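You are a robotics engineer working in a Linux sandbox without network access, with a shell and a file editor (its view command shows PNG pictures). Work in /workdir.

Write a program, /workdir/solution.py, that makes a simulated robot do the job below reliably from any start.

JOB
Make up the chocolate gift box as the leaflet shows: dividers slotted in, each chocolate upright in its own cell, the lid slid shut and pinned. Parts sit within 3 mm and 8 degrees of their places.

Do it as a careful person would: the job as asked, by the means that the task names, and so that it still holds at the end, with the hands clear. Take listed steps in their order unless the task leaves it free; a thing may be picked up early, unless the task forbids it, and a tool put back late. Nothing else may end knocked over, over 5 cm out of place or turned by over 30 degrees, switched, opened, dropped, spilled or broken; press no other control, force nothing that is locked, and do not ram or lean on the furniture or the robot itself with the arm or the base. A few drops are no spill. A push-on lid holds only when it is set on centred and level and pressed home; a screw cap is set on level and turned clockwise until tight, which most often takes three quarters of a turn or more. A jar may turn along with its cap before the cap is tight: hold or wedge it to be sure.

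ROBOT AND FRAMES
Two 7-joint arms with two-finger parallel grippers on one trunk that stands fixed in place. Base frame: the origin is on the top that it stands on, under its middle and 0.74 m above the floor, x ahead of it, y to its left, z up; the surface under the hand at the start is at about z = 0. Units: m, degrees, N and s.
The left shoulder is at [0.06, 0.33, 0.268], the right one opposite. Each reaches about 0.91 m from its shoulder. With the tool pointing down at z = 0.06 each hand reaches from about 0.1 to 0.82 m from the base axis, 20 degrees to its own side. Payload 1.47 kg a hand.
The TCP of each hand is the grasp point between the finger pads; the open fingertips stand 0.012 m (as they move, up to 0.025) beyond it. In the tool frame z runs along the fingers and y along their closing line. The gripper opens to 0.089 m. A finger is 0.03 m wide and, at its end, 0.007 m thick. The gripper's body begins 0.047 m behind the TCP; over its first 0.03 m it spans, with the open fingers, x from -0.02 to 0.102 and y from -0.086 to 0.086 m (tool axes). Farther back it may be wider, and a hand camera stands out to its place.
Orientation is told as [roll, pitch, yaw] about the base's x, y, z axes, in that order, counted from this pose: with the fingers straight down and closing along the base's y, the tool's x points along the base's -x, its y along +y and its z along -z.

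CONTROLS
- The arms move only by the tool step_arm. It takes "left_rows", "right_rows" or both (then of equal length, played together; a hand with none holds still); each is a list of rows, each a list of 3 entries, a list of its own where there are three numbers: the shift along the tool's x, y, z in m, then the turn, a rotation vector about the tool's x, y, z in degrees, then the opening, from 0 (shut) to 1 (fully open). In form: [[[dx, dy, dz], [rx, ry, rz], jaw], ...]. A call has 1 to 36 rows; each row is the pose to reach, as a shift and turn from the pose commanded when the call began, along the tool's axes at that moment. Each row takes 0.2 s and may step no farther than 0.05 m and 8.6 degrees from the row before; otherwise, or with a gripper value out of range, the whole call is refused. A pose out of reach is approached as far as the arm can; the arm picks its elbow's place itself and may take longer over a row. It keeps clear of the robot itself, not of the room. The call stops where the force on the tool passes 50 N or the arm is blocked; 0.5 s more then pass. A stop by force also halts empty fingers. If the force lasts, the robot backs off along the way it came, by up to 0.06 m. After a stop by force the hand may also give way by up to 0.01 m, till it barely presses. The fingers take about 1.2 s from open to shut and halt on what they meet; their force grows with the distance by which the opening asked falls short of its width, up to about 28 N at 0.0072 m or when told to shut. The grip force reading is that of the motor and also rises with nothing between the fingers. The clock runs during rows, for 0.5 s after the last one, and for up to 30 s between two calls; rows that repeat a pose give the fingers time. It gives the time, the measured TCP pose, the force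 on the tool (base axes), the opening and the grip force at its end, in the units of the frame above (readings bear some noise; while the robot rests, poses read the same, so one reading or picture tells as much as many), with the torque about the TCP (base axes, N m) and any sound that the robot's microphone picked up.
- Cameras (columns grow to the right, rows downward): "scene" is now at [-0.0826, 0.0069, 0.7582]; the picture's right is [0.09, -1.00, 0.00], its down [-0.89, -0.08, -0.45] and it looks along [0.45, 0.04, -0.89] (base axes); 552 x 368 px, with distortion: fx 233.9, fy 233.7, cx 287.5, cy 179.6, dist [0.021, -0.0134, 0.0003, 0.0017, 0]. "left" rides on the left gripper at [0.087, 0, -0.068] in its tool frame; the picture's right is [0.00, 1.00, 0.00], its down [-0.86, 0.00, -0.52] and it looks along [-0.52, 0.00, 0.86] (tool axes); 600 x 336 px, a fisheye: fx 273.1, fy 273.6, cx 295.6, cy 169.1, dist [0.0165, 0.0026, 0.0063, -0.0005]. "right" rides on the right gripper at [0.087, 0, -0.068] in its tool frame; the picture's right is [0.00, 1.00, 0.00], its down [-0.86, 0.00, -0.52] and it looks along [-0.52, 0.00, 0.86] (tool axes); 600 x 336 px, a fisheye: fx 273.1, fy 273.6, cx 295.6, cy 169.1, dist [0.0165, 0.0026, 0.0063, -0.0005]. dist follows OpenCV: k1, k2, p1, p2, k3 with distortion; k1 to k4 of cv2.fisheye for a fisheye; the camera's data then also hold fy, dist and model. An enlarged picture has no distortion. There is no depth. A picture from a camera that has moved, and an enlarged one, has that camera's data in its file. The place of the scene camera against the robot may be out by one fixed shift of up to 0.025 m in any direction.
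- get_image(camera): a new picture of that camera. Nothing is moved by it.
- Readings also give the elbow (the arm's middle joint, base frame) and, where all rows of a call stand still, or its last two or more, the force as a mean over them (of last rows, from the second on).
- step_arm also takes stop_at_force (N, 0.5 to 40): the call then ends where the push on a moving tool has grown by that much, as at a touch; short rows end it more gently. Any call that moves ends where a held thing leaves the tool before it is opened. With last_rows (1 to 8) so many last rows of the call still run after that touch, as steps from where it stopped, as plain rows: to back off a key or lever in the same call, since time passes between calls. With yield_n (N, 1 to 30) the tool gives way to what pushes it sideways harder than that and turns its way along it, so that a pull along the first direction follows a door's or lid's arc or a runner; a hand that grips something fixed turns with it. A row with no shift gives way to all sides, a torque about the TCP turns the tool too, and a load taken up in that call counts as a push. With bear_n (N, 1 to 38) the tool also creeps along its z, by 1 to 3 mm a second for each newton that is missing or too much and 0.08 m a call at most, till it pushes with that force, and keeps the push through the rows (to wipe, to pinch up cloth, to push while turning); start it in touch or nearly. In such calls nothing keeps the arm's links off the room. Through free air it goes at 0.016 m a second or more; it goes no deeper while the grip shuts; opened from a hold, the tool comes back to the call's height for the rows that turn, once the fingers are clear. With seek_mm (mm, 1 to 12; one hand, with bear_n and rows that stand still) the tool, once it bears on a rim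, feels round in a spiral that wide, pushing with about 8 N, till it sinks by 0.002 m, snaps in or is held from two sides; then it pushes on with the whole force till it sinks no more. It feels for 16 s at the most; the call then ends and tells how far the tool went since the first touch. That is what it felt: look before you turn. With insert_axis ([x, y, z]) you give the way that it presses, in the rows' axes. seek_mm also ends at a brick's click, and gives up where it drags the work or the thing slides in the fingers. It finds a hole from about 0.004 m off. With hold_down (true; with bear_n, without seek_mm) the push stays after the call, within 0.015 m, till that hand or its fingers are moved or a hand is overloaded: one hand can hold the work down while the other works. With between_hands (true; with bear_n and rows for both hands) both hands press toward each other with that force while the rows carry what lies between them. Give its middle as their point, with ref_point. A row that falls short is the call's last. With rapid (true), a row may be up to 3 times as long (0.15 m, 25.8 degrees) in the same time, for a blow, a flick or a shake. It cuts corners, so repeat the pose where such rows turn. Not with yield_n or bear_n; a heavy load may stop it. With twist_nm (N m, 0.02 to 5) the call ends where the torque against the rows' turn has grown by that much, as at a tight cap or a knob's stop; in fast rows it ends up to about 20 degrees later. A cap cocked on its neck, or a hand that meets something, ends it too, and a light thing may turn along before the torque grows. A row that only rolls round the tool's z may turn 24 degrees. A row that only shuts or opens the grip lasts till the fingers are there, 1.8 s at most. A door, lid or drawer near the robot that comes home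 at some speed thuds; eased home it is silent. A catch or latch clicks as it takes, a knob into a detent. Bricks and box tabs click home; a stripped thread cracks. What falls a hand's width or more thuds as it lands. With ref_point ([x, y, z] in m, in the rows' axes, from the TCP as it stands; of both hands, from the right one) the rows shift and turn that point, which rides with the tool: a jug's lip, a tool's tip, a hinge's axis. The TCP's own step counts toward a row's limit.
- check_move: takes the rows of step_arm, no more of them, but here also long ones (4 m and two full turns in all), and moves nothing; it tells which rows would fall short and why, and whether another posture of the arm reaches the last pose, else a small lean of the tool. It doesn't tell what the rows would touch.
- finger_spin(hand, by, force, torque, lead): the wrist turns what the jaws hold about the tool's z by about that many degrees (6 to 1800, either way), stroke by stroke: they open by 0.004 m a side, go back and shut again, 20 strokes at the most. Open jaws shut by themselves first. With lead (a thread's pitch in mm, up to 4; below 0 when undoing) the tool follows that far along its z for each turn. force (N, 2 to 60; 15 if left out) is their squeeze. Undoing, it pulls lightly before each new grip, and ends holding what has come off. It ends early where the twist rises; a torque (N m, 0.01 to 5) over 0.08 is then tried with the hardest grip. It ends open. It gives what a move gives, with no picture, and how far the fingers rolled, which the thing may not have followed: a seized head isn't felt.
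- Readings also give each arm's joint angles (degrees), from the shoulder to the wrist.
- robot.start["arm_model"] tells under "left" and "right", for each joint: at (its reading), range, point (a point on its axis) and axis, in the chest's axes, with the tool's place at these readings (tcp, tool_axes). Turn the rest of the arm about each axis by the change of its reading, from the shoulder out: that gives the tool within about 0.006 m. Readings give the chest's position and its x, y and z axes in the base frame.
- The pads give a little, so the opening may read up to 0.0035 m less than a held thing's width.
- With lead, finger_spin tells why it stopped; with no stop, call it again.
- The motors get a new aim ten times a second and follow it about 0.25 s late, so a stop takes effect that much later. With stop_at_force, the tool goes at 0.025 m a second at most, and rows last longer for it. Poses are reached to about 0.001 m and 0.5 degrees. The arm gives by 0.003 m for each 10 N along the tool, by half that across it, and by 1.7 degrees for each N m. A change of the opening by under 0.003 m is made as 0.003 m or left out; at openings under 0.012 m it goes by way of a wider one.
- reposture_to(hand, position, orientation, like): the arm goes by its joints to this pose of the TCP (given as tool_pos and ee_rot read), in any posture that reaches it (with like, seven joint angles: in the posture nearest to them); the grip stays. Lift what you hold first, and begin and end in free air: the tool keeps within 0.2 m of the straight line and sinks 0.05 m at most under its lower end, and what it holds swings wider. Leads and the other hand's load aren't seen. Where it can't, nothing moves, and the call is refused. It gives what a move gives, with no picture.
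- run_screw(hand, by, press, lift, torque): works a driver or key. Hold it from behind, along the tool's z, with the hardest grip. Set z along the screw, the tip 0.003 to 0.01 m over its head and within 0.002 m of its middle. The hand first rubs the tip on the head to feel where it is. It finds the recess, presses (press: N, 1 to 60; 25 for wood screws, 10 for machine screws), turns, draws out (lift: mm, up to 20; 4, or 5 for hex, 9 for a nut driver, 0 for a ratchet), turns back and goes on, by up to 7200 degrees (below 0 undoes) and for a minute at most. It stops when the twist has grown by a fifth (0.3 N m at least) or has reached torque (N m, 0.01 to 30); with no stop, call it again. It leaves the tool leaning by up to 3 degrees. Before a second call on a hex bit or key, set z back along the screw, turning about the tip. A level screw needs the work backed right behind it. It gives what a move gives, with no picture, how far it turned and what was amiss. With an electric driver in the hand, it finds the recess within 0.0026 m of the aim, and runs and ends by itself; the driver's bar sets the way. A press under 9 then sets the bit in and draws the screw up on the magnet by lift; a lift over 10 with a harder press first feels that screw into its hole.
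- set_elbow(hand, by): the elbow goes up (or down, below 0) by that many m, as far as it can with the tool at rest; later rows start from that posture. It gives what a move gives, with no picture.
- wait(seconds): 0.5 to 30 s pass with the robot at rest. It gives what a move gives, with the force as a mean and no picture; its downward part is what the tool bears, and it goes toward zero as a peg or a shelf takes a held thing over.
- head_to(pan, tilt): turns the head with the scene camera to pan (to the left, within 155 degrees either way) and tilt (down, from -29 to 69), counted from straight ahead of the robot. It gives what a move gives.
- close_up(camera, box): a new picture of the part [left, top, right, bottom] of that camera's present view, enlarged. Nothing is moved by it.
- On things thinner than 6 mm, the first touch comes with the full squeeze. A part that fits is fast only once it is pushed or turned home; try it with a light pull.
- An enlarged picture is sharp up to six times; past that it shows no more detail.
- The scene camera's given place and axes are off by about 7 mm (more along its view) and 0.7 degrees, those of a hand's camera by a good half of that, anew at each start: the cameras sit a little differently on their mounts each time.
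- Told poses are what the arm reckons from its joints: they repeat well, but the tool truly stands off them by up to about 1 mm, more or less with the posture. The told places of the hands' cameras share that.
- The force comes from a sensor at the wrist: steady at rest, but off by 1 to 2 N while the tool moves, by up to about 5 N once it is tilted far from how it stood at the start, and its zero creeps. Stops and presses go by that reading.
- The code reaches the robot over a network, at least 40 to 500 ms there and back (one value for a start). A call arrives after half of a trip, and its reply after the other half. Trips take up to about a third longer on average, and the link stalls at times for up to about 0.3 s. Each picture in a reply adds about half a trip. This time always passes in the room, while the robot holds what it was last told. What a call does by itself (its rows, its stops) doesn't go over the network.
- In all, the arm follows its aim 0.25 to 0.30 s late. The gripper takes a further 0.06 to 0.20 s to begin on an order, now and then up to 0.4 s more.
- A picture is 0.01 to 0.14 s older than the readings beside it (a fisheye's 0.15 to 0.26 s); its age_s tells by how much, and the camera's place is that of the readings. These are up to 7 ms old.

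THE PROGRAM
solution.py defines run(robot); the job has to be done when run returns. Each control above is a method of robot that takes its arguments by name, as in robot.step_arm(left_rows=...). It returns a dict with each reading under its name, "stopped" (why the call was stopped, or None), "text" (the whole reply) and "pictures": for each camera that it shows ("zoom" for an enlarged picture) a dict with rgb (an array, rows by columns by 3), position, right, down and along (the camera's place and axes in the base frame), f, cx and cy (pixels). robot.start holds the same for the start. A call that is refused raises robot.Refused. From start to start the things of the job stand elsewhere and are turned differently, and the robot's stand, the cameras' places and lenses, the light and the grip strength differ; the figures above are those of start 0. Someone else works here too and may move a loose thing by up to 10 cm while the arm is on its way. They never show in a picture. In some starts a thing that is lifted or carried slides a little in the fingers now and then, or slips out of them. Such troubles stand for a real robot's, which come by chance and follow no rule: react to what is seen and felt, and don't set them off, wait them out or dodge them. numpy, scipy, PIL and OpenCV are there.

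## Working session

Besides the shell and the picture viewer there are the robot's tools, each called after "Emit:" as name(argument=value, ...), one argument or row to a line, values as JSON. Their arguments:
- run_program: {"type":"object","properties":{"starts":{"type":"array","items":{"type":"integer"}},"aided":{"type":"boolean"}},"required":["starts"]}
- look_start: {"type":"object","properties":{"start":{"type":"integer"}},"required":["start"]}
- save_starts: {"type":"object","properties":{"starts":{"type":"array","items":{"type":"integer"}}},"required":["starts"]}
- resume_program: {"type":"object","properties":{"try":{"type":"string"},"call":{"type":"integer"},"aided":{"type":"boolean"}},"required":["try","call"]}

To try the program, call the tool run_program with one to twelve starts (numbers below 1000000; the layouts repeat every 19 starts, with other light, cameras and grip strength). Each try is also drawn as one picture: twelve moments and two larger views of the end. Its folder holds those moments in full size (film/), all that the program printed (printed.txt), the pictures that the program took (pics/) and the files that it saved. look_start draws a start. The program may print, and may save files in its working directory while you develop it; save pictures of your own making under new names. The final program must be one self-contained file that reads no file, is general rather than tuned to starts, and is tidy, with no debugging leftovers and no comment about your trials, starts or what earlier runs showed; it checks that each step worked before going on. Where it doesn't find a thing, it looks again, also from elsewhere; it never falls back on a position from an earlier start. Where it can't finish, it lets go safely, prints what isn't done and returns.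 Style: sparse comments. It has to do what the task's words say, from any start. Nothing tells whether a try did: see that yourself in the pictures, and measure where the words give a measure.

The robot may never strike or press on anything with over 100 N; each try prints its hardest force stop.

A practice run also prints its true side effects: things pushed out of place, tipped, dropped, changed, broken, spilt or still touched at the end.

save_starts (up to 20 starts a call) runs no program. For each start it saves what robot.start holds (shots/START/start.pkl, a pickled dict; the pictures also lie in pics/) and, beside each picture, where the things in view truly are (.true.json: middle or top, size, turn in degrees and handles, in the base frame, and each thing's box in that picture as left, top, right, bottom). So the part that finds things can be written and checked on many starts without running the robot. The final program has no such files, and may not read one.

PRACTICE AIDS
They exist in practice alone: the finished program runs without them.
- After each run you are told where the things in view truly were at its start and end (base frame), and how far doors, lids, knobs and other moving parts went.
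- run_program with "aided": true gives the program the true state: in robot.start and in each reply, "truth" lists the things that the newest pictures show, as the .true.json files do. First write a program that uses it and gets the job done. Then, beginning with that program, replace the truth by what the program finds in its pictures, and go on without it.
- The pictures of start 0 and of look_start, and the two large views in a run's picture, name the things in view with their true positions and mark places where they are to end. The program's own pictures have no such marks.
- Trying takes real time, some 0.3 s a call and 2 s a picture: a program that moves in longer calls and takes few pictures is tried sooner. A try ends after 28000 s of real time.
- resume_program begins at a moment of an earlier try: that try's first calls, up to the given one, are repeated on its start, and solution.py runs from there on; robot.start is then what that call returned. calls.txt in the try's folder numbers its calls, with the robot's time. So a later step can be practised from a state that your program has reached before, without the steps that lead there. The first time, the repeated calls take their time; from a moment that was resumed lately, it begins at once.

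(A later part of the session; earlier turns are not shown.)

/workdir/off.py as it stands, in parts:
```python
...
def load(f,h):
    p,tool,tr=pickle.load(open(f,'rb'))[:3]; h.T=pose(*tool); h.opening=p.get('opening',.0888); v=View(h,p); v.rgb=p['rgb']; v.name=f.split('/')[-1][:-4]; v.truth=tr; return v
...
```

```bash
cd /workdir && cat src/20_arm.py src/30_vision.py
```

```text
# ---------------------------------------------------------------- arms

FULL_OPENING = 0.0888
# Balls that cover an arm, from the shoulder to the camera.
BALL_RADII = np.array([60, 60, 55, 52, 60, 65, 65, 48, 45, 50, 50, 45, 42, 40, 50, 70, 40, 25]) * MM
WHOLE_ARM, UPPER_ARM, FOREARM, LOWER_ARM = slice(0, 18), slice(0, 4), slice(4, 9), slice(4, 14)
WRIST_AND_HAND, CAMERA = slice(9, 18), slice(17, 18)


def tool_pose(reply, side):
    axes = Rotation.from_euler("xyz", reply[f"{side}_ee_rot"], degrees=True).as_matrix() @ tool_axes(0)
    return pose(reply[f"{side}_tool_pos"], axes)


def camera_pose(picture):
    axes = np.array([picture[name] for name in ("right", "down", "along")]).T
    return pose(picture["position"], rot(rotvec(axes)))


class Chain:
    """Kinematics of one arm, for many postures at once."""

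    def __init__(self, start, side):
        model = start["arm_model"][side]
        chest = pose(start["chest position"], np.array(start["chest axes"]).T)
        self.at = np.array(model["at"])
        self.low, self.high = np.array(model["range"]).T
        self.points = apply(chest, model["point"])
        self.axes = unit(np.array(model["axis"]) @ chest[:3, :3].T)
        self.tool = chest @ pose(model["tcp"], rot(rotvec(np.array(model["tool_axes"]).T)))
        self.camera = inv(tool_pose(start, side)) @ camera_pose(start["pictures"][side])
        self.shoulder = self.points[0]
        self.sense = np.sign(self.axes[0, 2])

    def forward(self, q):
        """Tool poses, and a point and the axis of each joint."""
        q = np.atleast_2d(q)
        T = np.tile(np.eye(4), (len(q), 1, 1))
        points, axes = [], []
        for point, axis, angle in zip(self.points, self.axes, (q - self.at).T):
            points.append(T[:, :3, :3] @ point + T[:, :3, 3])
            axes.append(T[:, :3, :3] @ axis)
            joint = np.tile(np.eye(4), (len(q), 1, 1))
            joint[:, :3, :3] = rot(angle[:, None] * axis)
            joint[:, :3, 3] = point - joint[:, :3, :3] @ point
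            T = T @ joint
        return T @ self.tool, np.stack(points, 1), np.stack(axes, 1)

    def solve(self, goals, q, hold_swivel=False, rounds=8):
        """Postures near q for the goal poses, and whether they reach them."""
        goals = np.reshape(goals, (-1, 4, 4))
        q = np.array(np.broadcast_to(q, (len(goals), 7)), float)
        for k in range(rounds + 1):
            T, points, axes = self.forward(q)
            turn = np.radians(rotvec(goals[:, :3, :3] @ T[:, :3, :3].transpose(0, 2, 1)))
            miss = np.c_[goals[:, :3, 3] - T[:, :3, 3], 0.3 * turn]
            if k == rounds or abs(miss).max() < 2e-5:
                break
            J = np.concatenate([np.cross(axes, T[:, None, :3, 3] - points), 0.3 * axes], 2)
            if hold_swivel:
                J[:, 2] = 0
            step = J @ np.linalg.solve(J.transpose(0, 2, 1) @ J + 1e-4 * np.eye(6), miss[..., None])
            step = np.degrees(step[..., 0])
            q += step / np.maximum(1, abs(step).max(1, keepdims=True) / 25)
        return q, norm(miss) < 0.5 * MM

    def posture(self, goals, swivel=0.0):
        """Elbow-up postures for the goal poses, with the third joint at swivel."""
        goals = np.reshape(goals, (-1, 4, 4))
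        q = np.tile([0, 0, 0, 120, 0, 60, 0.0], (len(goals), 1))
        q[:, 2] = self.sense * np.asarray(swivel)
        q[:, 0] = self.sense * heading(goals[:, :3, 3] - 0.2 * goals[:, :3, 2] - self.shoulder) - q[:, 2]
        twist = Rotation.from_matrix(self.forward(q)[0][:, :3, :3].transpose(0, 2, 1) @ goals[:, :3, :3]).as_quat()
        q[:, 6] = self.sense * np.degrees(2 * np.arctan2(twist[:, 2], twist[:, 3]))
        q, reached = self.solve(goals, q, hold_swivel=True, rounds=20)
        q[:, 4::2] = wrap(q[:, 4::2])
        return q, reached

    def balls(self, q):
        """Tool poses, and the middles of the balls that cover the arm."""
        T, points, axes = self.forward(q)
        shoulder, elbow, wrist = points[:, 1], points[:, 3], points[:, 4]
        _, side, up, out, fore, cuff, _ = self.sense * axes.swapaxes(0, 1)
        upper = [shoulder, shoulder + 0.06 * side, shoulder + 0.06 * side + 0.1 * up, shoulder + 0.19 * up]
        lower = [elbow, elbow - 0.1 * out, elbow - 0.1 * out + 0.07 * fore, wrist - 0.18 * fore,
                 wrist - 0.08 * fore - 0.05 * cuff, wrist - 0.05 * cuff, wrist]
        hand = [T[:, :3, 3] - back * T[:, :3, 2] for back in (0.245, 0.2, 0.155, 0.11, 0.06, 0.005)]
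        return T, np.stack([*upper, *lower, *hand, T[:, :3, 3] + T[:, :3, :3] @ self.camera[:3, 3]], 1)

    def slack(self, q):
        """Degrees to the nearest joint limit."""
        return np.minimum(q - self.low, self.high - q).min(-1)


class Hand:
    """One arm with its gripper and camera."""

    def __init__(self, robot, side):
        self.robot, self.side = robot, side
        self.chain = Chain(robot.start, side)
        self.mount, self.table_tint = np.eye(4), None
        self.load = None
        self.read(robot.start)
        self.aim = self.T
        self.gap = self.opening

    def read(self, reply):
        def value(name):
            return np.array(reply[f"{self.side}_{name}"], float)

        self.T = tool_pose(reply, self.side)
        self.q = value("joint angles")
        self.force, self.moment = value("wrist_force"), value("moment")
        self.opening, self.squeeze = float(value("opening")), float(value("grasp_force"))
        self.stopped = reply["stopped"]

    def move(self, *goals, step=0.04, turn=8.0, dwell=0, **options):
        """Straight moves through the goal poses; returns why they stopped, or None."""
        path = [self.aim]
        for goal in goals:
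            path += between(path[-1], goal, step, turn)
        path = path[1:] + path[-1:] * dwell
        jaw = float(np.clip(self.gap / FULL_OPENING, 0, 1))
        for first in range(0, len(path), 36):
            part = path[first:first + 36]
            rows = [[d[:3].tolist(), d[3:].tolist(), jaw] for d in (offset(self.aim, T) for T in part)]
            self.read(self.robot.step_arm(**{f"{self.side}_rows": rows}, **options))
            gave_way = "bear_n" in options or "yield_n" in options
            self.aim = self.T if self.stopped or gave_way else part[-1]
            if self.stopped:
                break
        return self.stopped

    def jaws(self, gap, dwell=1):
        self.gap = gap
        self.move(dwell=dwell)

    def rest(self, seconds=0.5):
        self.read(self.robot.wait(seconds=seconds))

    def swing(self, goal, q):
        """A move by the joints to the goal pose, in posture q."""
        angles = Rotation.from_matrix(goal[:3, :3] @ tool_axes(0).T).as_euler("xyz", degrees=True)
        self.read(self.robot.reposture_to(hand=self.side, position=goal[:3, 3].tolist(),
                                          orientation=angles.tolist(), like=np.ravel(q).tolist()))
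        self.aim = self.T if self.stopped else goal
        return self.stopped

    def picture(self, direction=Z, spread=35.0):
        """An enlarged picture of all within spread degrees of a direction in the camera's axes."""
        lens = self.robot.start["pictures"][self.side]
        height, width = np.shape(lens["rgb"])[:2]
        middle = np.array([lens["cx"], lens["cy"]]) + lens["f"] * math.radians(angle_between(direction, Z)) * unit(direction[:2])
        half = np.array([max(50, lens["f"] * math.radians(spread)), 5])
        box = np.clip([middle - half, middle + half], 0, (width - 1, height - 1)).round().astype(int)
        return View(self, self.robot.close_up(camera=self.side, box=box.ravel().tolist())["pictures"]["zoom"])

    def picture_of(self, target, radius):
        direction = apply(inv(self.T @ self.chain.camera @ self.mount), target)
        return self.picture(direction, math.degrees(math.atan2(radius, norm(direction))))
# ---------------------------------------------------------------- pictures

TABLE_TINT = np.array([-0.09, -0.12])


def sample(image, pixels):
    return cv2.remap(image, pixels.astype(np.float32), None, cv2.INTER_LINEAR, borderMode=cv2.BORDER_REPLICATE)


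def raw_tones(image):
    red, green, blue = np.moveaxis(image, -1, 0)
    return np.stack([red - green, green - blue, green], -1)


def table_tint(views):
    """The tint of the table, the bluest large surface, as one camera shows it."""
    tones = np.concatenate([raw_tones(view.image[::4, ::4]).reshape(-1, 3) for view in views])
    tints = tones[tones[:, 2] > np.percentile(tones[:, 2], 20), :2]
    low, high = np.percentile(tints.sum(1), (10, 45))
    return np.median(tints[(tints.sum(1) > low) & (tints.sum(1) < high)], 0)


def coloured(tones, colours):
    values = heading(tones), norm(tones[..., :2]), tones[..., 2]
    return np.any([np.all([(v >= low) & (v <= high) for v, (low, high) in zip(values, COLOURS[name])], 0)
                   for name in colours.split()], 0)


class View:
    """An enlarged picture from a hand's camera."""

    def __init__(self, hand, picture):
        self.hand, self.tool, self.opening = hand, hand.T, hand.opening
        self.told = camera_pose(picture)
        self.f, self.centre = picture["f"], np.array([picture["cx"], picture["cy"]])
        self.image = cv2.GaussianBlur(np.log(np.asarray(picture["rgb"], np.float32) + 4), (0, 0), 0.8)
        self.size = np.array(self.image.shape[1::-1])

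    @property
    def T(self):
        return self.told @ self.hand.mount

    @property
    def eye(self):
        return self.T[:3, 3]

    def project(self, points):
        local = apply(inv(self.T), points)
        return local[..., :2] / np.maximum(local[..., 2:], MM) * self.f + self.centre

    def rays(self, pixels):
        flat = (pixels - self.centre) / self.f
        return unit(np.concatenate([flat, np.ones_like(flat[..., :1])], -1) @ self.T[:3, :3].T)

    def tones(self):
        """Red and yellow tint and lightness of each pixel; not a number where the hand is in the way."""
        tones = raw_tones(self.image)
        tones[..., :2] += TABLE_TINT - self.hand.table_tint
        grid = np.stack(np.meshgrid(*[np.arange(2, n, 5.0) for n in self.size]), -1)
        seen = self.sees(self.eye + 0.2 * self.rays(grid.reshape(-1, 2))).reshape(grid.shape[:2])
        seen = cv2.resize(cv2.erode(np.uint8(seen), None), self.size, interpolation=cv2.INTER_NEAREST) > 0
        tones[~seen] = np.nan
        table = coloured(tones, "table")
        tones[..., 2] -= np.median(tones[table if table.mean() > 0.1 else seen, 2])
        return tones

    def sees(self, points, screens=()):
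        """Which points are in the picture and not behind the hand or one of the screens (pose and blocks)."""
        pixels = self.project(points)
        seen = ((pixels > 4) & (pixels < self.size - 5)).all(1)
        hand = hand_blocks(self.opening) + [[-0.7 * MM], [0.7 * MM]]
        for T, blocks in [(self.tool, hand[hand[:, 0, 0] < 0.05]), *screens]:
            seen[seen] = ~blocked(apply(inv(T), points[seen]), apply(inv(T), self.eye), blocks)
        return seen

    def covered(self, things, margin):
        """The pixels that these things take up."""
        mask = np.zeros(self.image.shape[:2], np.uint8)
        for thing in things:
            width = max(1, round(2 * margin * self.f / norm(thing.T[:3, 3] - self.eye)))
            for hull in thing.shape.hulls:
                corners = np.minimum(apply(thing.T, hull), (np.inf, np.inf, 0.8 * self.eye[2]))
                if (apply(inv(self.T), corners)[:, 2] > 0.01).all():
                    outline = cv2.convexHull(np.int32(self.project(corners)))
                    cv2.polylines(cv2.fillConvexPoly(mask, outline, 1), [outline], True, 1, width)
        return mask > 0

    def nearest_edges(self, points, directions, reach):
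        """For points on a model's edges: the planes of sight through the picture's edges nearby, in the camera's axes."""
        pixels = self.project(points)
        along = unit(self.project(points + 0.1 * MM * directions) - pixels)
        across = along[:, ::-1] * [-1, 1]
        radius = np.maximum(2, reach * self.f / norm(points - self.eye))[:, None]
        steps = np.arange(-math.ceil(radius.max()) - 2, radius.max() + 2.5, 0.5)
        line = pixels[:, None] + steps[:, None] * across[:, None]
        profile = np.mean([sample(self.image, line + k * along[:, None]) for k in (-2, 0, 2)], 0)
        slope, steps = norm(profile[:, 2:] - profile[:, :-2]), steps[2:-2]
        before, here, after = slope[:, :-2], slope[:, 1:-1], slope[:, 2:]
        peak = (here >= before) & (here >= after) & (here > 0.03) & (abs(steps) <= radius)
        score = peak * np.minimum(here, 0.12) * np.exp(-(steps / radius) ** 2)
        at = np.arange(len(points)), score.argmax(1)
        fine = (before[at] - after[at]) / np.minimum(before[at] - 2 * here[at] + after[at], -1e-6)
        found = pixels + (steps[at[1]] + np.clip(fine / 4, -0.5, 0.5))[:, None] * across
        return unit(np.cross(self.rays(found), self.rays(found + along))) @ self.T[:3, :3], score[at] > 0


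def fit_edges(views, shape, T, spread, reach=3 * MM, screens=(), calibrate=False):
    """The pose near T that lays the shape's edges on those of the pictures, and the share of them that is found.

    spread is the doubt in T along and about its axes. With calibrate, the camera's mount is fitted too.
    """
    hand = views[0].hand
    doubt = np.r_[spread, [5 * MM] * 3, [0.5] * 3] if calibrate else np.array(spread, float)
    x = np.r_[np.zeros(6), offset(np.eye(4), hand.mount)][:len(doubt)] / doubt

    def placed(x):
        if calibrate:
            hand.mount = nudged(np.eye(4), (x * doubt)[6:])
        return nudged(T, x * doubt)

    def misses(x):
        P = placed(x)
        return np.concatenate([(apply(inv(view.T) @ P, points) * normals).sum(1) for view, points, normals in matches])

    for reach in np.geomspace(reach, 0.5 * MM, 7):
        P, matches, expected = placed(x), [], 0
        for view in views:
            seen = view.sees(apply(P, shape.points), [(P, shape.blocks), *screens])
            if seen.any():
                points = shape.points[seen]
                normals, found = view.nearest_edges(apply(P, points), shape.directions[seen] @ P[:3, :3].T, reach)
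                matches.append((view, points[found], normals[found]))
                expected += len(points)
        if not matches:
            return T, 0.0
        miss = misses(x)
        J = np.array([misses(x + 1e-3 * step) - miss for step in np.eye(len(x))]).T / 1e-3
        for _ in range(4):
            weight = 1 / (1 + (3 * miss / reach) ** 2) / (0.5 * MM) ** 2
            x = x - np.linalg.solve(J.T @ (J * weight[:, None]) + np.eye(len(x)), J.T @ (weight * miss) + x)
            miss = misses(x)
    return placed(x), float(np.sum(abs(miss) < 0.4 * MM) / expected)


class Mosaic:
    """A level plane at height z as it looks from above, pieced together from pictures."""

    def __init__(self, views, z, low, high, cell, without=()):
        self.cell = cell
        self.points = np.stack(np.meshgrid(*map(np.arange, low[:2], high[:2], [cell] * 2), [z], indexing="ij"), -1)[:, :, 0]
        self.tones = np.full(self.points.shape, np.nan, np.float32)
        least = np.full(self.points.shape[:2], np.inf)
        for view in views:
            tones = np.where(view.covered(without, 4 * MM)[..., None], np.nan, view.tones)
            tones = sample(tones, view.project(self.points))
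            grain = norm(self.points - view.eye) / view.f
            better = (grain < least) & np.isfinite(tones[..., 0])
            self.tones[better], least[better] = tones[better], grain[better]

    def erase(self, middle, radius):
        self.tones[norm((self.points - middle)[..., :2]) < radius] = np.nan

    def best_match(self, patches, yaws=(0,)):
        """The level pose at which the patches fit best, and how well (1 for a perfect patch)."""
        half = math.ceil(max(norm(abs(corners).max(0) + rim) for _, corners, rim, _ in patches) / self.cell)
        around = np.moveaxis(np.mgrid[-half:half + 1, -half:half + 1], 0, -1) * self.cell
        masks = {colours: np.float32(coloured(self.tones, colours)) for colours, *_ in patches}

        def area(local, low, high):
            return np.clip(np.minimum(local - low, high - local) / self.cell + 0.5, 0, 1).prod(-1)

        best = None, -np.inf
        for yaw in yaws:
            local = around @ rot(yaw * Z)[:2, :2]
            kernels = dict.fromkeys(masks, 0)
            for colours, (low, high), rim, weight in patches:
                inside = area(local, low, high)
                ring = area(local, low - rim, high + rim) - inside
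                kernels[colours] += weight * (inside / inside.sum() - ring / max(ring.sum(), 1))
            score = sum(cv2.filter2D(masks[name], -1, kernels[name], borderType=cv2.BORDER_CONSTANT) for name in masks)
            if score.max() > best[1]:
                best = flat_pose(*self.points.reshape(-1, 3)[score.argmax(), :2], yaw), score.max()
        return best
```

```bash
cd /workdir && cat src/40_plan.py src/50_find.py
```

```text
# ---------------------------------------------------------------- moving about

ALL_ROUND = unit([v for v in itertools.product((-1, 0, 1), (-1, 0, 1), (-1, 0)) if any(v)])
TUCKED = np.array([0, -35, 0, 132, 0, 83, 0.0])


class Room:
    """What is known to stand where, as a map of heights with a cell for each mm."""

    CORNER, CELLS = np.array([-0.6, -1.3]), (1700, 2600)

    def __init__(self, hands):
        self.fixtures = [Thing(MAST, pose())]
        self.fixtures += [Thing(kind, pose(hand.chain.shoulder * (1, 1, 0))) for hand in hands for kind in (ARM_BASE, ARM_FOOT)]
        self.things = []
        self.low, self.high = np.array([-0.06, -1.0]), np.array([0.95, 1.0])
        self.maps = {}

    def all(self, *kinds):
        return [thing for thing in self.things if thing.kind in kinds]

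    def cells(self, points):
        return np.clip(np.round((points[..., :2] - self.CORNER) / MM), 0, np.subtract(self.CELLS, 1)).astype(np.int32)

    def heights(self, margin, without):
        things = [thing for thing in self.fixtures + self.things if thing not in without]
        key = margin, self.low.tobytes(), self.high.tobytes(), *(thing.T.tobytes() for thing in things)
        if key not in self.maps:
            # Walls to the right of the table and behind it; what has not been seen may be tall.
            heights = np.full(self.CELLS, 0 if self.things else 270, np.int16)
            (_, right), (far, left) = self.cells(self.low), self.cells(self.high)
            heights[:, left + 30:] = 270
            heights[:, :right] = heights[far:] = 2000
            hulls = [apply(thing.T, hull) for thing in things for hull in thing.shape.hulls]
            for hull in sorted(hulls, key=lambda hull: hull[:, 2].max()):
                outline, top = cv2.convexHull(self.cells(hull)[:, ::-1].copy()), round(hull[:, 2].max() / MM)
                cv2.polylines(cv2.fillConvexPoly(heights, outline, top), [outline], True, top, max(1, round(2 * margin / MM)))
            self.maps = dict([*self.maps.items()][-7:] + [(key, heights)])
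        return self.maps[key]

    def headroom(self, points, margin=0.0, without=()):
        """How far each point is above whatever stands within margin of it."""
        cells = self.cells(points)
        return points[..., 2] - self.heights(margin, without)[cells[..., 0], cells[..., 1]] * MM


def carried(poses, points):
    """The points of the tool's frame at each of the tool poses."""
    return points @ poses[:, :3, :3].transpose(0, 2, 1) + poses[:, None, :3, 3]


class Mover:
    """Moves one arm at a time, clear of the room and of the other arm."""

    def __init__(self, robot):
        self.robot = robot
        self.hands = self.right, self.left = Hand(robot, "right"), Hand(robot, "left")
        self.room = Room(self.hands)

    def other(self, hand):
        return self.left if hand is self.right else self.right

    def hands_for(self, point):
        return sorted(self.hands, key=lambda hand: abs(norm((point - hand.chain.shoulder)[:2]) - 0.35))

    def hand_clear(self, poses, gap, margin=12 * MM, above=12 * MM, without=()):
        fingers, body = hand_points(round(gap, 3))
        clear = self.room.headroom(carried(poses, fingers), margin, without).min(1) > above
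        clear[clear] = self.room.headroom(carried(poses[clear], body), max(margin, 6 * MM), without).min(1) > max(above, 5 * MM)
        return clear

    def arm_clear(self, hand, q, other_q, margin=15 * MM):
        T, balls = hand.chain.balls(q)
        skin = balls[:, LOWER_ARM, None] + (BALL_RADII[LOWER_ARM, None, None] + margin) * ALL_ROUND
        clear = self.room.headroom(skin).min((1, 2)) > 0
        others = self.other(hand).chain.balls(other_q)[1]
        for a, b, theirs in ((WHOLE_ARM, WHOLE_ARM, others), (WRIST_AND_HAND, UPPER_ARM, balls), (CAMERA, FOREARM, balls)):
            gaps = norm(balls[:, a, None] - theirs[:, None, b]) - BALL_RADII[a, None] - BALL_RADII[b]
            clear &= gaps.min((1, 2)) > margin
        return clear

    def postures(self, hand, poses, other_q=None):
        """For each tool pose a posture with the arm clear, or NaN."""
        other_q = self.parking(self.other(hand)) if other_q is None else other_q
        postures = np.full((len(poses), 7), np.nan)
        for swivel in (0, 30, -30, 60, -60):
            todo = np.flatnonzero(np.isnan(postures[:, 0]))
            if len(todo):
                q, good = hand.chain.posture(poses[todo], swivel)
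                good &= (hand.chain.slack(q) > 8) & (abs(q[:, 5]) > 12) & (q[:, 3] > 35) & self.arm_clear(hand, q, other_q)
                postures[todo[good]] = q[good]
        return postures

    def ranked(self, hand, poses, costs=0.0):
        """The numbers and postures of the poses that can be reached, the cheapest and nearest first."""
        postures = self.postures(hand, poses)
        costs = costs + (abs(postures - hand.q) * (1, 1, 1, 1, 1, 1, 0.5)).max(1) / 90 + abs(postures[:, 2]) / 60
        return [(k, postures[k]) for k in np.argsort(costs) if np.isfinite(costs[k])]

    def parking(self, hand):
        """The folded posture that is turned farthest out of the way."""
        q = np.tile(TUCKED, (10, 1))
        q[:, 0] = np.arange(-80, 20, 10)
        balls = hand.chain.balls(q)[1][:, LOWER_ARM.start:]
        free = (balls[..., 1] - BALL_RADII[LOWER_ARM.start:]).min(1) > self.room.low[1] + 0.045
        return q[free.argmax() if free.any() else -1]

    def way_clear(self, hand, a, b):
        count = max(2, math.ceil(abs(b - a).max() / 2.5))
        q = a + np.linspace(0, 1, count + 1)[1:-1, None] * (b - a)
        T = hand.chain.forward(q)[0]
        clear = self.arm_clear(hand, q, self.other(hand).q, 7 * MM)
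        clear[:3] = True
        clear &= self.hand_clear(T, hand.gap, 6 * MM, 8 * MM)
        if hand.load:
            clear &= self.room.headroom(carried(T @ hand.load.T, hand.load.shape.points), 6 * MM).min(1) > 8 * MM
        return clear.all()

    def route(self, hand, q):
        """Postures by way of which the arm gets to q, or None."""
        def stages(q):
            lifted, reached = hand.chain.solve([shifted(hand.chain.forward(q)[0][0], up * Z) for up in (0.06, 0.16)], q)
            tucked = np.r_[q[0] + q[2], TUCKED[1:6], q[6]]
            return [*lifted[reached & (hand.chain.slack(lifted) > 3)], tucked]

        stops = [hand.q, *stages(hand.q), *stages(q)[::-1], q]
        clear = functools.cache(lambda i, j: self.way_clear(hand, stops[i], stops[j]))
        for count in range(5):
            for via in itertools.combinations(range(1, len(stops) - 1), count):
                if all(clear(i, j) for i, j in itertools.pairwise((0, *via, len(stops) - 1))):
                    return [stops[k] for k in via] + [q]
        return None

    def follow(self, hand, goal, q):
        """Takes the hand through free air to the goal; tells whether it got there."""
        route = self.route(hand, q)
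        if route is None:
            return False
        try:
            for stop in route:
                if hand.swing(goal if stop is q else hand.chain.forward(stop)[0][0], stop):
                    raise Setback(f"the {hand.side} arm met something on its way")
        except self.robot.Refused:
            return False
        return norm(offset(goal, hand.T)[:3]) < 5 * MM

    def park(self, hand):
        q = self.parking(hand)
        if abs(hand.q - q)[[1, 3, 5]].max() > 8 or abs((hand.q - q)[[0, 2]].sum()) > 8:
            q[6] = np.clip(hand.q[6], -150, 150)
            self.follow(hand, hand.chain.forward(q)[0][0], q)

    def travel(self, hand, goal, q):
        self.park(self.other(hand))
        return self.follow(hand, goal, q)

    def reach(self, hand, poses, costs=0.0):
        """Takes the hand to the best of the poses; returns its number."""
        poses = np.array(poses)
        free = np.flatnonzero(self.hand_clear(poses, hand.gap))
        for k, q in self.ranked(hand, poses[free], (costs + np.zeros(len(poses)))[free])[:8]:
            if self.travel(hand, poses[free[k]], q):
                return free[k]
        raise Setback(f"the {hand.side} hand finds no free way")

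    def look(self, hand, target, radius, distance, slants=(0,), cost=lambda eye, side: 0):
        """A picture of all within radius of the target, at one of the slants from the vertical."""
        poses, costs = [], []
        upright = angle_between(hand.chain.camera[:3, 2], Z)
        for (rank, slant), side, extra in itertools.product(enumerate(slants), range(0, 360, 15), (0, 0.05)):
            camera = pose(axes=tool_axes(side + 180, upright - slant)) @ hand.chain.camera
            camera[:3, 3] = target - (distance + extra) * camera[:3, 2]
            poses.append(camera @ inv(hand.chain.camera))
            costs.append(rank + 20 * extra + cost(camera[:3, 3], side))
        if hand.gap < FULL_OPENING and not hand.load:
            hand.jaws(FULL_OPENING)
        self.reach(hand, poses, np.array(costs))
        hand.rest()
        return hand.picture_of(target, radius)
# ---------------------------------------------------------------- finding things

ON_TABLE = (0.01, 0.01, 0.7 * MM, 0.2, 0.2, 3)


class Finder(Mover):
    """Finds the things with the hands' cameras."""

    def __init__(self, robot):
        super().__init__(robot)
        self.box = None
        self.surveys = 0

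    def overview(self, hand, x, y, side, spread):
        self.look_from_above(hand, x, y, side)
        return hand.picture(np.array([0, -0.13, 1]), spread)

    def look_from_above(self, hand, x, y, side):
        upright = angle_between(hand.chain.camera[:3, 2], Z)
        poses = []
        for dx, turn in itertools.product((0, 0.04, -0.04, 0.08), (0, 20, -20, 180)):
            camera = pose(axes=tool_axes(side + turn + 180, upright)) @ hand.chain.camera
            camera[:3, 3] = x + dx, y, 0.46
            poses.append(camera @ inv(hand.chain.camera))
        self.reach(hand, poses, 2.0 * np.arange(len(poses)))
        hand.rest()

    def find_table(self):
        """Finds the table's edges and colour, each arm keeping to its own side."""
        views = []
        for hand in self.hands:
            hand.move(shifted(hand.aim, max(0.0, 0.34 - hand.aim[2, 3]) * Z))
        for hand in self.hands:
            goal = pose(hand.chain.shoulder + (0.34, 0, 0.09), tool_axes(180, 15))
            if not self.follow(hand, goal, hand.chain.posture(goal)[0][0]):
                raise Setback("the arms cannot get to look at the table")
            hand.rest()
            hand.table_tint = table_tint([hand.picture(Z, 35)])
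            views.append(hand.picture(np.array([0, -0.2, 1]), 55))
        mosaic = Mosaic(views, 0, self.room.low, self.room.high, 5 * MM)
        table = np.float32(coloured(mosaic.tones, "table"))
        _, labels, stats, _ = cv2.connectedComponentsWithStats(np.uint8(cv2.blur(table, (7, 7)) > 0.5))
        large = 1 + np.flatnonzero(stats[1:, cv2.CC_STAT_AREA] > 0.15 * stats[1:, cv2.CC_STAT_AREA].max())
        low, high = np.percentile(mosaic.points[np.isin(labels, large), :2], (0.2, 99.8), axis=0)
        self.room.low, self.room.high = np.array([self.room.low[0], low[1]]), high

    def spot(self, views, kind, yaws=(0,), near=None, without=()):
        """The thing of this kind that the pictures show best, and how well it matches."""
        low, high = (self.room.low, self.room.high) if near is None else (near[:2] - 0.25, near[:2] + 0.25)
        T, _ = Mosaic(views, kind.z, low, high, 4 * MM, without).best_match(kind.patches, yaws)
        size = norm(kind.shape.points[:, :2]).max() + 0.03
        mosaic = Mosaic(views, kind.z, T[:2, 3] - size, T[:2, 3] + size, size / 130, without)
        T, score = mosaic.best_match(kind.patches, heading(T[:3, 0]) + np.arange(-3, 4) if len(yaws) > 1 else yaws)
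        return Thing(kind, T), score

    def box_in(self, view, near, spread=ON_TABLE):
        """The box's pose from one picture taken from above."""
        box, score = self.spot([view], BOX, range(0, 180, 5), near)
        fits = [fit_edges([view], BOX.shape, box.T @ flat_pose(0, 0, turn), spread) for turn in (0, 90, 180, 270)]
        T, share = max(fits, key=lambda fit: fit[1])
        note("box_in", round(score, 2), [round(f[1], 2) for f in fits])
        if score < 0.5 or share < 0.3:
            raise Setback("the box is not where it was")
        return T

    def calibrate(self, hand):
        """Finds how the hand's camera sits on its mount, from pictures of the box from all sides."""
        middle, views = self.box.middle, []

        def look_around(*how):
            sides = []
            for _ in range(3):
                views.append(self.look(hand, middle, *how, cost=lambda _, side: sum(max(0, 110 - abs(wrap(side - s))) for s in sides) / 10))
                sides.append(heading(hand.T[:3, 0]))

        hand.mount = np.eye(4)
        look_around(0.135, 0.3, (0, 12))
        seen = [self.box_in(view, middle, (0.01, 0.01, 0.01, 0.3, 0.3, 3)) for view in views]
        system = np.vstack([np.c_[-view.T[:3, :3], X, Y] for view in views])
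        shifts = np.linalg.lstsq(system, np.concatenate([T[:3, 3] for T in seen]), rcond=None)[0]
        hand.mount = pose(shifts[:3])
        T, _ = fit_edges(views, BOX.shape, flat_pose(*shifts[3:], heading(np.mean(seen, 0)[:3, 0])), ON_TABLE, calibrate=True)
        look_around(0.11, 0.22, (38, 28))
        T, share = fit_edges(views, BOX.shape, flat_pose(*T[:2, 3], heading(T[:3, 0])), ON_TABLE, calibrate=True)
        note("cal", hand.side, mm(hand.mount), mm(T), round(share, 2))
        if share < 0.4:
            raise Setback(f"the {hand.side} camera's pictures of the box disagree")
        self.box.T = T

    def survey(self, wanted):
        """Looks over the whole table, each time from other places, and notes where the wanted kinds of things are."""
        room = self.room
        dx, dy = ((0, 0), (0.06, 0.06), (-0.05, -0.05))[self.surveys % 3]
        self.surveys += 1
        ys = np.linspace(room.low[1] + 0.25, room.high[1] - 0.25, 4) + dy
        x = np.clip(room.high[0] - 0.44, 0.24, 0.32) + dx
        self.views = [self.overview(hand, x, ys[k], -90 * hand.chain.sense, 37)
                      for hand, k in ((self.right, 0), (self.right, 1), (self.left, 3), (self.left, 2))]
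        self.take_stock(wanted)

    def take_stock(self, wanted):
        room, views, things = self.room, self.views, []
        searches = {BOX: range(0, 180, 5), LEAFLET: range(-60, 61, 3), RACK: range(0, 180, 5), LID: range(0, 360, 4),
                    SLAB: range(0, 90, 5), HOLDER: (0,)}
        for kind, yaws in searches.items():
            thing, score = self.spot(views, kind, yaws, without=[t for t in things if t.kind is not LID])
            note(kind.name, round(score, 2), mm(thing.T)[[0, 1, 5]])
            if score > 0.45 * sum(patch[3] for patch in kind.patches):
                things.append(thing)
        mosaic = Mosaic(views, 18 * MM, room.low + 0.01, room.high - 0.02, 2 * MM,
                        [t for t in things + room.fixtures if t.kind not in (LID, SLAB)])
        for kind in (MOSS, TOADSTOOL, PIN, ACORN, SNOWDROP, STUMP):
            for _ in range(wanted.count(kind)):
                T, score = mosaic.best_match(kind.patches)
                note(kind.name, round(score, 2), mm(T)[[0, 1]])
                if score > 0.25:
                    things.append(Thing(kind, T))
                    mosaic.erase(T[:3, 3], 19 * MM)
        room.things = things
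        if not self.box:
            self.box = things[0]
        things[0] = self.box
```

```bash
cd /workdir && cat src/dbg0.py src/e5.py off.py ed.py truth.py; for s in 21 23 25; do echo == $s; cat runs/011_start$s/log.txt | cut -c1-150 | head -60; done
```

```text
import time, pickle
np.set_printoptions(precision=2, suppress=True, linewidth=200)
_log = open('log.txt', 'w', buffering=1); _t0 = time.time(); SPY = None
def note(*a): _log.write('%4.0f %4.0f ' % (SPY.last['time_s'] if SPY else 0, time.time() - _t0) + ' '.join(str(x) for x in a) + '\n')
def mm(T): return offset(np.eye(4), T) * [1e3, 1e3, 1e3, 1, 1, 1]
class Spy:
    def __init__(s, robot):
        global SPY
        s.r = robot; s.start = robot.start; s.Refused = robot.Refused; s.truth = robot.start.get('truth'); s.last = robot.start; SPY = s; s.n = 0; s.seen = {}
    def __getattr__(s, n):
        def f(**k):
            try: r = getattr(s.r, n)(**k)
            except s.Refused as e:
                note('REFUSED', n, str(e)[:200], k.get('hand'), np.array(k.get('position', 0)), np.array(k.get('like', 0))); raise
            s.n += 1
            if 'time_s' in r: s.last = r
            if r.get('truth'): s.truth = r['truth']; s.seen.update({(t['name'], tuple(np.round(t['centre'], 2))): t for t in s.truth})
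            if r.get('stopped'): note('  stop', n, s.n, r['stopped'][:150])
            return r
        return f
_picture = Hand.picture; _count = itertools.count()
def picture(h, *a):
    v = _picture(h, *a); v.number = next(_count)
    rgb = np.uint8(np.clip(np.round(v.rgb), 0, 255))
    pickle.dump(dict(jpg=cv2.imencode('.png', rgb[:, :, ::-1], [cv2.IMWRITE_PNG_COMPRESSION, 1])[1], told=v.told, f=v.f, centre=v.centre, tool=v.tool, opening=v.opening, side=h.side,
                     mount=h.mount, tint=h.table_tint, truth=SPY.truth, call=SPY.n, tag=TAG[0]), open('v%03d.pkl' % v.number, 'wb'))
    return v
Hand.picture = picture; TAG = ['']
_init = View.__init__
def init(v, hand, p): _init(v, hand, p); v.rgb = np.asarray(p['rgb'])
View.__init__ = init
def run(robot):
    job = Finder(Spy(robot)); wanted = [k for k, _ in STEPS]
    job.find_table(); note('table', job.room.low, job.room.high)
    job.survey(wanted)
    job.calibrate(job.left); job.calibrate(job.right); job.take_stock(wanted)
    small = (MOSS, TOADSTOOL, PIN, ACORN, SNOWDROP, STUMP)
    job.room.things = [t for t in job.room.things if t.kind not in small]
    for t in SPY.seen.values():
        k = [k for k in small if t['name'].startswith(k.name)] if 'pin' not in t['name'] else [PIN]
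        if k and all(norm(u.T[:2, 3] - t['centre'][:2]) > .01 for u in job.room.things): job.room.things.append(Thing(k[0], pose(np.array(t['centre']) - .014 * Z)))
    for t in job.room.all(RACK, LID):
        TAG[0] = (t.kind.name, t.middle); job.look(job.right, t.middle, .14, .3, (0, 10, 20))
    for t in sorted(job.room.all(MOSS, TOADSTOOL, PIN, ACORN, SNOWDROP, STUMP), key=lambda t: t.T[1, 3]):
        c = t.T[:3, 3] + 0.016 * Z; TAG[0] = (t.kind.name, c)
        for hand in job.hands_for(c):
            eyes = []
            def cost(eye, side):
                d = unit(eye - c); s = np.arange(0.02, 0.15, 0.008)[:, None]
                front = job.room.headroom(c - 0.012 * Z + s * d, 0.012, [t]).min() < 0
                B = c + 0.016 * Z - s * d; B = B[B[:, 2] > 0.0]; B[:, 2] += 0.013
                back = len(B) and job.room.headroom(B, 0.012, [t]).min() < 0
                return 6 * front + 2 * back + sum(10 * (abs(wrap(heading(eye - c) - heading(e - c), 180)) < 55) for e in eyes)
            try:
                for k in range(2): eyes.append(job.look(hand, c, .04, .21, (55, 45, 31, 15), cost=cost).eye)
                break
            except Setback as e: note('setback', t.kind.name, e)
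    note('end')
from lib import *
import pickle,glob,time,sys
from truth import truth
np.set_printoptions(precision=2,suppress=True,linewidth=180)
class FH:
    def __init__(s): s.mount=np.eye(4); s.white=None
def load(f,h):
    p,tool,tr=pickle.load(open(f,'rb'))[:3]; h.T=pose(*tool); h.opening=p.get('opening',.0888); v=View(h,p); v.rgb=p['rgb']; v.name=f.split('/')[-1][:-4]; v.truth=tr; return v
def draw(v,items,out=None):
    im=v.rgb[:,:,::-1].copy()
    for T,sh in items:
        P=apply(T,sh.points); P=P[v.sees(P,[(a,b.blocks) for a,b in items])]
        for p in v.project(P): cv2.circle(im,tuple(np.round(p*16).astype(int)),10,(0,255,0),-1,cv2.LINE_AA,4)
    cv2.imwrite(out or f'/workdir/tmp/fit_{v.name}.png',im)
def mm(T): return offset(np.eye(4),T)*[1e3,1e3,1e3,1,1,1]
import lib
def note(*a): print(*a)
lib.note=note; lib.mm=mm
HANDS={}
def loadv(f,own=True):
    d=pickle.load(open(f,'rb')); h=FH() if own else HANDS.setdefault((f.rsplit('/',1)[0],d['side']),FH())
    h.T=d['tool']; h.opening=d['opening']; h.mount=d['mount']; h.table_tint=d['tint']; h.side=d['side']; T=d['told']
    rgb=cv2.imdecode(d['jpg'],1)[:,:,::-1]
    v=View(h,dict(rgb=rgb,position=T[:3,3],right=T[:3,0],down=T[:3,1],along=T[:3,2],f=d['f'],cx=d['centre'][0],cy=d['centre'][1]))
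    v.rgb=rgb; v.name=f.split('/')[-1][:-4]; v.truth=d['truth']; v.tag=d['tag']; v.call=d['call']; v.file=f; return v
class Fake:
    class Refused(Exception): pass
    def __init__(s,n): s.start=pickle.load(open(f'/workdir/shots/{n}/start.pkl','rb'))
def sub(f,*pairs):
    f='/workdir/src/'+f; s=open(f).read()
    for a,b in zip(pairs[::2],pairs[1::2]):
        assert s.count(a)==1,(s.count(a),a); s=s.replace(a,b)
    open(f,'w').write(s)
def span(f,a,b,new):
    f='/workdir/src/'+f; s=open(f).read(); i=s.index(a); j=s.index(b,i) if b else len(s); open(f,'w').write(s[:i]+new+s[j:])
import json,numpy as np
def truth(s):
    out=[];seen=set()
    for c in ('scene','left','right'):
        for t in json.load(open(f'/workdir/shots/{s}/pics/000_{c}.true.json'))['things']:
            k=(t['name'],tuple(t['centre']))
            if k not in seen: seen.add(k); out.append(t)
    return out
if __name__=='__main__':
  for s in range(19):
    T=truth(s)
    print('==',s,len(T))
    L=[]
    for t in T:
        n=t['name']
        if 'divider' in n: continue
        ex={k:v for k,v in t.items() if k not in('name','centre','size','yaw','tilt','foot_top_z','box')}
        c=t['centre']
        sh=n.split()[0][:5] if 'pin' not in n else 'PIN'
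        L.append(f"{sh}({c[0]*1000:.0f},{c[1]*1000:.0f},{c[2]*1000:.0f})"+(f"y{t['yaw']:.0f}" if sh in('woode','slidi','PIN') or t['tilt'] else '')+(f" T{t['tilt']}" if t['tilt'] else '')+(str(ex) if ex else ''))
    print(' '.join(L))
    print('   ',' '.join(f"{t['name'][0]}({t['centre'][0]*1000:.0f},{t['centre'][1]*1000:.0f},{t['centre'][2]*1000:.0f})y{t['yaw']:.0f}T{t['tilt']}" for t in T if 'divider' in t['name']))
== 21
  13   13 table [-0.06 -0.69] [0.7  0.55]
  36   33 box 0.71 [ 290.92 -100.92   -2.  ]
  36   34 leaflet 2.22 [468.   -91.55   2.  ]
  36   34 rack 0.86 [ 378.09 -501.05   84.  ]
  36   36 lid 1.15 [ 328. -290.  -96.]
  36   36 slab 0.87 [280.   148.84   6.  ]
  36   36 pin holder 0.86 [292.83 284.34   0.  ]
  36   37 moss 0.88 [324. 340.]
  36   37 moss 0.87 [200. 316.]
  36   37 toadstool 0.85 [200. 154.]
  36   37 toadstool 0.84 [288. 224.]
  36   37 pin 0.75 [472. 222.]
  36   37 acorn 0.73 [290.  52.]
  36   37 snowdrop 0.87 [400.  86.]
  36   37 snowdrop 0.73 [ 426. -114.]
  36   37 stump 0.88 [378. 240.]
  36   37 stump 0.65 [188.  62.]
  52   52 box_in 0.95 [0.64, 0.3, 0.8, 0.24]
  52   53 box_in 0.94 [0.61, 0.33, 0.78, 0.29]
  52   55 box_in 0.95 [0.63, 0.28, 0.77, 0.24]
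  68   71 cal left [ 3.15  3.5  -5.82 -0.22  0.18 -0.38] [288.24 -94.78   0.68   0.03   0.06 -92.96] 0.84
  88   92 box_in 0.9 [0.72, 0.34, 0.89, 0.3]
  88   96 box_in 0.9 [0.69, 0.35, 0.87, 0.26]
  88  100 box_in 0.91 [0.72, 0.34, 0.88, 0.27]
 103  117 cal right [2.26 2.63 5.05 0.24 0.43 0.12] [289.09 -94.43  -0.61   0.05   0.1  -93.17] 0.89
 103  117 box 0.9 [289.08 -94.    87.  ]
 103  119 leaflet 2.33 [468.   -91.55  -1.  ]
 103  120 rack 0.85 [ 370.09 -499.91   84.  ]
 103  123 lid 1.15 [ 322.95 -290.    -96.  ]
 103  123 slab 0.87 [285.16 143.16   6.  ]
 103  124 pin holder 0.86 [298.08 279.25   0.  ]
 103  124 moss 0.89 [204. 310.]
 103  124 moss 0.89 [328. 336.]
 103  124 toadstool 0.85 [202. 150.]
 103  124 toadstool 0.84 [294. 218.]
 103  125 pin 0.82 [480. 218.]
 103  125 acorn 0.77 [294.  46.]
 103  125 snowdrop 0.88 [408.  82.]
 103  125 snowdrop 0.73 [ 418. -114.]
 103  125 stump 0.89 [386. 234.]
 103  125 stump 0.63 [192.  58.]
 182  207 end
== 23
  12   15 table [-0.06 -0.74] [0.59 0.5 ]
  34   34 box 0.91 [ 188.   -105.85   91.  ]
  34   36 leaflet 2.71 [ 364. -100.   -8.]
  34   37 rack 0.84 [ 177.91 -525.91   77.  ]
  34   40 lid 1.09 [ 226.95 -304.    -89.  ]
  34   40 slab 0.84 [201.16  82.84   0.  ]
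  34   41 pin holder 0.86 [200.83 227.17   0.  ]
  34   41 moss 0.89 [260. 198.]
  34   41 moss 0.88 [208. 150.]
  34   41 toadstool 0.87 [90. 92.]
  34   42 toadstool 0.54 [ 70. -80.]
  34   42 pin 0.77 [ 12. 198.]
  34   42 acorn 0.76 [88. 44.]
  34   42 snowdrop 0.88 [316.  48.]
  34   42 snowdrop 0.79 [  70. -204.]
  34   42 stump 0.89 [308. -24.]
  34   42 stump 0.71 [118. 236.]
  56   61 box_in 0.97 [0.6, 0.26, 0.75, 0.23]
  56   65 box_in 0.97 [0.61, 0.28, 0.75, 0.22]
  56   68 box_in 0.95 [0.67, 0.26, 0.84, 0.2]
  73   83 cal left [-0.72 -3.31 -0.07 -0.18 -0.23  0.41] [ 186.22 -104.33    0.5     0.05   -0.16  -87.81] 0.8
  98  104 box_in 0.97 [0.68, 0.31, 0.81, 0.3]
  98  105 box_in 0.97 [0.64, 0.28, 0.78, 0.35]
  98  106 box_in 0.96 [0.65, 0.29, 0.79, 0.4]
 115  124 cal right [ 1.61 -0.4   0.52 -0.09 -0.62  0.79] [ 185.55 -104.7    -1.95    0.09    0.05  -88.77] 0.63
 115  124 box 0.9 [ 186.92 -104.     93.  ]
 115  126 leaflet 2.72 [ 364.   -101.55   -7.  ]
 115  127 rack 0.84 [ 181.91 -524.95   76.  ]
 115  129 lid 1.09 [ 233.26 -304.    -90.  ]
 115  130 slab 0.85 [198.84  85.16   0.  ]
 115  131 pin holder 0.86 [198.34 229.66   0.  ]
 115  131 moss 0.88 [256. 198.]
 115  131 moss 0.88 [206. 152.]
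 115  131 toadstool 0.88 [88. 96.]
 115  131 toadstool 0.53 [ 66. -76.]
 115  131 pin 0.76 [  8. 202.]
 115  131 acorn 0.82 [84. 46.]
 115  132 snowdrop 0.9 [314.  50.]
 115  132 snowdrop 0.78 [  76. -202.]
 115  132 stump 0.86 [306. -22.]
 115  132 stump 0.74 [116. 238.]
 197  202 REFUSED reposture_to it found no way there; nothing moved right [0.16 0.17 0.14] [73.82 29.33  0.   91.14 11.37 80.83 24.89]
 258  247 end
== 25
  12   12 table [-0.06 -0.65] [0.75 0.6 ]
  36   32 box 0.81 [366.15 -26.    83.  ]
  36   33 leaflet 2.28 [ 500.89 -106.16    0.  ]
  36   34 rack 0.89 [ 238.09 -410.95  119.  ]
  36   36 lid 1.16 [ 238.11 -202.    -89.  ]
  36   36 slab 0.79 [353.16 184.31   0.  ]
  36   36 pin holder 0.86 [352.42 328.75   0.  ]
  36   37 moss 0.88 [408. 330.]
  36   37 moss 0.87 [250. 102.]
  36   37 toadstool 0.84 [464. 100.]
  36   37 toadstool 0.84 [250. 220.]
  36   37 pin 0.86 [320. 392.]
  36   37 acorn 0.7 [312. 240.]
  36   37 snowdrop 0.89 [366. 234.]
  36   37 snowdrop 0.85 [476. 268.]
  36   37 stump 0.72 [386. 410.]
  36   37 stump 0.61 [ 296. -278.]
  54   54 box_in 0.89 [0.65, 0.35, 0.76, 0.27]
  54   56 box_in 0.9 [0.62, 0.39, 0.77, 0.28]
  54   58 box_in 0.89 [0.63, 0.26, 0.77, 0.25]
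  70   73 cal left [-0.29 -2.78  4.29 -0.19 -0.66  0.6 ] [364.82 -24.77   0.13   0.15   0.15 -93.99] 0.8
  94   94 box_in 0.89 [0.69, 0.25, 0.85, 0.25]
  94   98 box_in 0.9 [0.68, 0.39, 0.86, 0.28]
  94  101 box_in 0.9 [0.69, 0.32, 0.85, 0.3]
 111  118 cal right [-2.61  2.59  5.17  0.32 -0.37  0.47] [365.45 -24.85  -0.5    0.05  -0.03 -93.81] 0.89
 111  119 box 0.88 [366.15 -24.92  88.  ]
 111  122 leaflet 2.33 [ 502.45 -106.      0.  ]
 111  123 rack 0.87 [ 243.05 -410.95  118.  ]
 111  127 lid 1.03 [ 244.84 -200.95  -90.  ]
 111  127 slab 0.82 [346.84 184.84   0.  ]
 111  128 pin holder 0.86 [346.75 329.58   0.  ]
 111  128 moss 0.89 [402. 332.]
 111  128 moss 0.89 [246. 104.]
 111  128 toadstool 0.85 [246. 222.]
 111  128 toadstool 0.82 [458. 100.]
 111  128 pin 0.81 [314. 392.]
 111  128 acorn 0.68 [306. 242.]
 111  128 snowdrop 0.9 [360. 236.]
 111  128 snowdrop 0.86 [468. 268.]
 111  129 stump 0.72 [382. 408.]
 111  129 stump 0.68 [ 302. -278.]
 194  212 end
```

```bash
cd /workdir && for s in 27 28 30 32 33 34 35; do echo == $s; grep -E "REFUSED|setback|cal |stop|end|table" runs/011_start$s/log.txt | cut -c1-150; done
cat > tmp/m1.py <<'E'
import sys; sys.path.insert(0,'/workdir')
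from off import *
ims=[]
for s in (21,23,30):
    for f in sorted(glob.glob(f'runs/011_start{s}/v*.pkl')):
        d=pickle.load(open(f,'rb'))
        if d['tag'] and d['tag'][0] not in('rack','lid'):
            ims.append(cv2.resize(cv2.imdecode(d['jpg'],1),(140,140),interpolation=cv2.INTER_AREA))
while len(ims)%10: ims.append(ims[0]*0)
cv2.imwrite('tmp/m1.png',np.vstack([np.hstack(ims[i:i+10]) for i in range(0,len(ims),10)]))
E
python3 tmp/m1.py
```

```text
== 27
  12   13 table [-0.06 -0.64] [0.74 0.6 ]
  71   73 cal left [-0.21 -2.37  0.72  0.1  -0.08  0.17] [371.96 -45.5    0.71  -0.14   0.05 -90.  ] 0.81
 110  109 cal right [-0.29  0.31  0.47  0.03  0.06 -0.25] [372.94 -45.22  -0.22  -0.11   0.01 -90.11] 0.81
 202  199 end
== 28
  15   16 table [-0.06 -0.63] [0.74 0.6 ]
  86   89 cal left [ 1.11 -5.92 -2.68 -0.09  0.18  0.01] [348.   -26.17   0.67   0.13  -0.01 -90.05] 0.87
 132  130 cal right [ 2.1   2.6  -5.21 -0.06  0.39  0.1 ] [348.6  -25.1   -0.49   0.22   0.09 -90.  ] 0.85
 245  230 end
== 30
  14   14 table [-0.06 -0.73] [0.64 0.5 ]
  73   80 cal left [-2.29  6.43  0.05  0.06  0.54 -0.38] [ 277.92 -128.74    0.7    -0.01    0.25  -97.75] 0.84
 116  122 cal right [ 0.9   4.16 -5.15 -0.21  0.06 -0.27] [ 278.38 -129.2    -0.75   -0.      0.03  -97.84] 0.79
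 240  240 end
== 32
  11   14 table [-0.06 -0.84] [0.69 0.4 ]
  70   88 cal left [-2.5  -0.61  2.19 -0.09  0.46 -0.19] [ 301.5  -230.18    0.91    0.16    0.11  -89.77] 0.89
 109  125 cal right [ 1.08 -0.27  5.56  0.1   0.27 -0.3 ] [ 301.   -230.55   -0.84    0.25   -0.03  -89.82] 0.82
 203  220 end
== 33
  12   16 table [-0.06 -0.54] [0.74 0.7 ]
  66  100 cal left [ 2.7  -2.32 -2.39 -0.07 -0.19  0.41] [348.31  56.29   1.11  -0.02  -0.19 -91.21] 0.86
 104  145 cal right [ 0.11 -1.21 -6.84  0.44  0.13  0.17] [346.95  56.89  -0.65  -0.03  -0.14 -90.78] 0.82
 188  241 end
== 34
  14   15 table [-0.06 -0.64] [0.74 0.6 ]
  80   83 cal left [-0.61 -2.12 -2.72 -0.2   0.27 -0.12] [343.6  -32.35   0.2   -0.25   0.09 -82.4 ] 0.82
 125  123 cal right [ 1.51 -2.58  2.59  0.17 -0.05 -0.02] [343.84 -32.43  -0.71  -0.22  -0.01 -82.82] 0.85
 225  215 end
== 35
  12   13 table [-0.06 -0.63] [0.74 0.6 ]
  66   71 cal left [-2.89 -1.44 -0.74 -0.08  0.13 -0.06] [344.52 -32.6    1.01  -0.     0.15 -87.1 ] 0.86
 106  118 cal right [-0.78  0.72 -8.61  0.12 -0.32  0.69] [344.08 -31.8    0.98  -0.08   0.28 -88.  ] 0.73
 185  206 end
```

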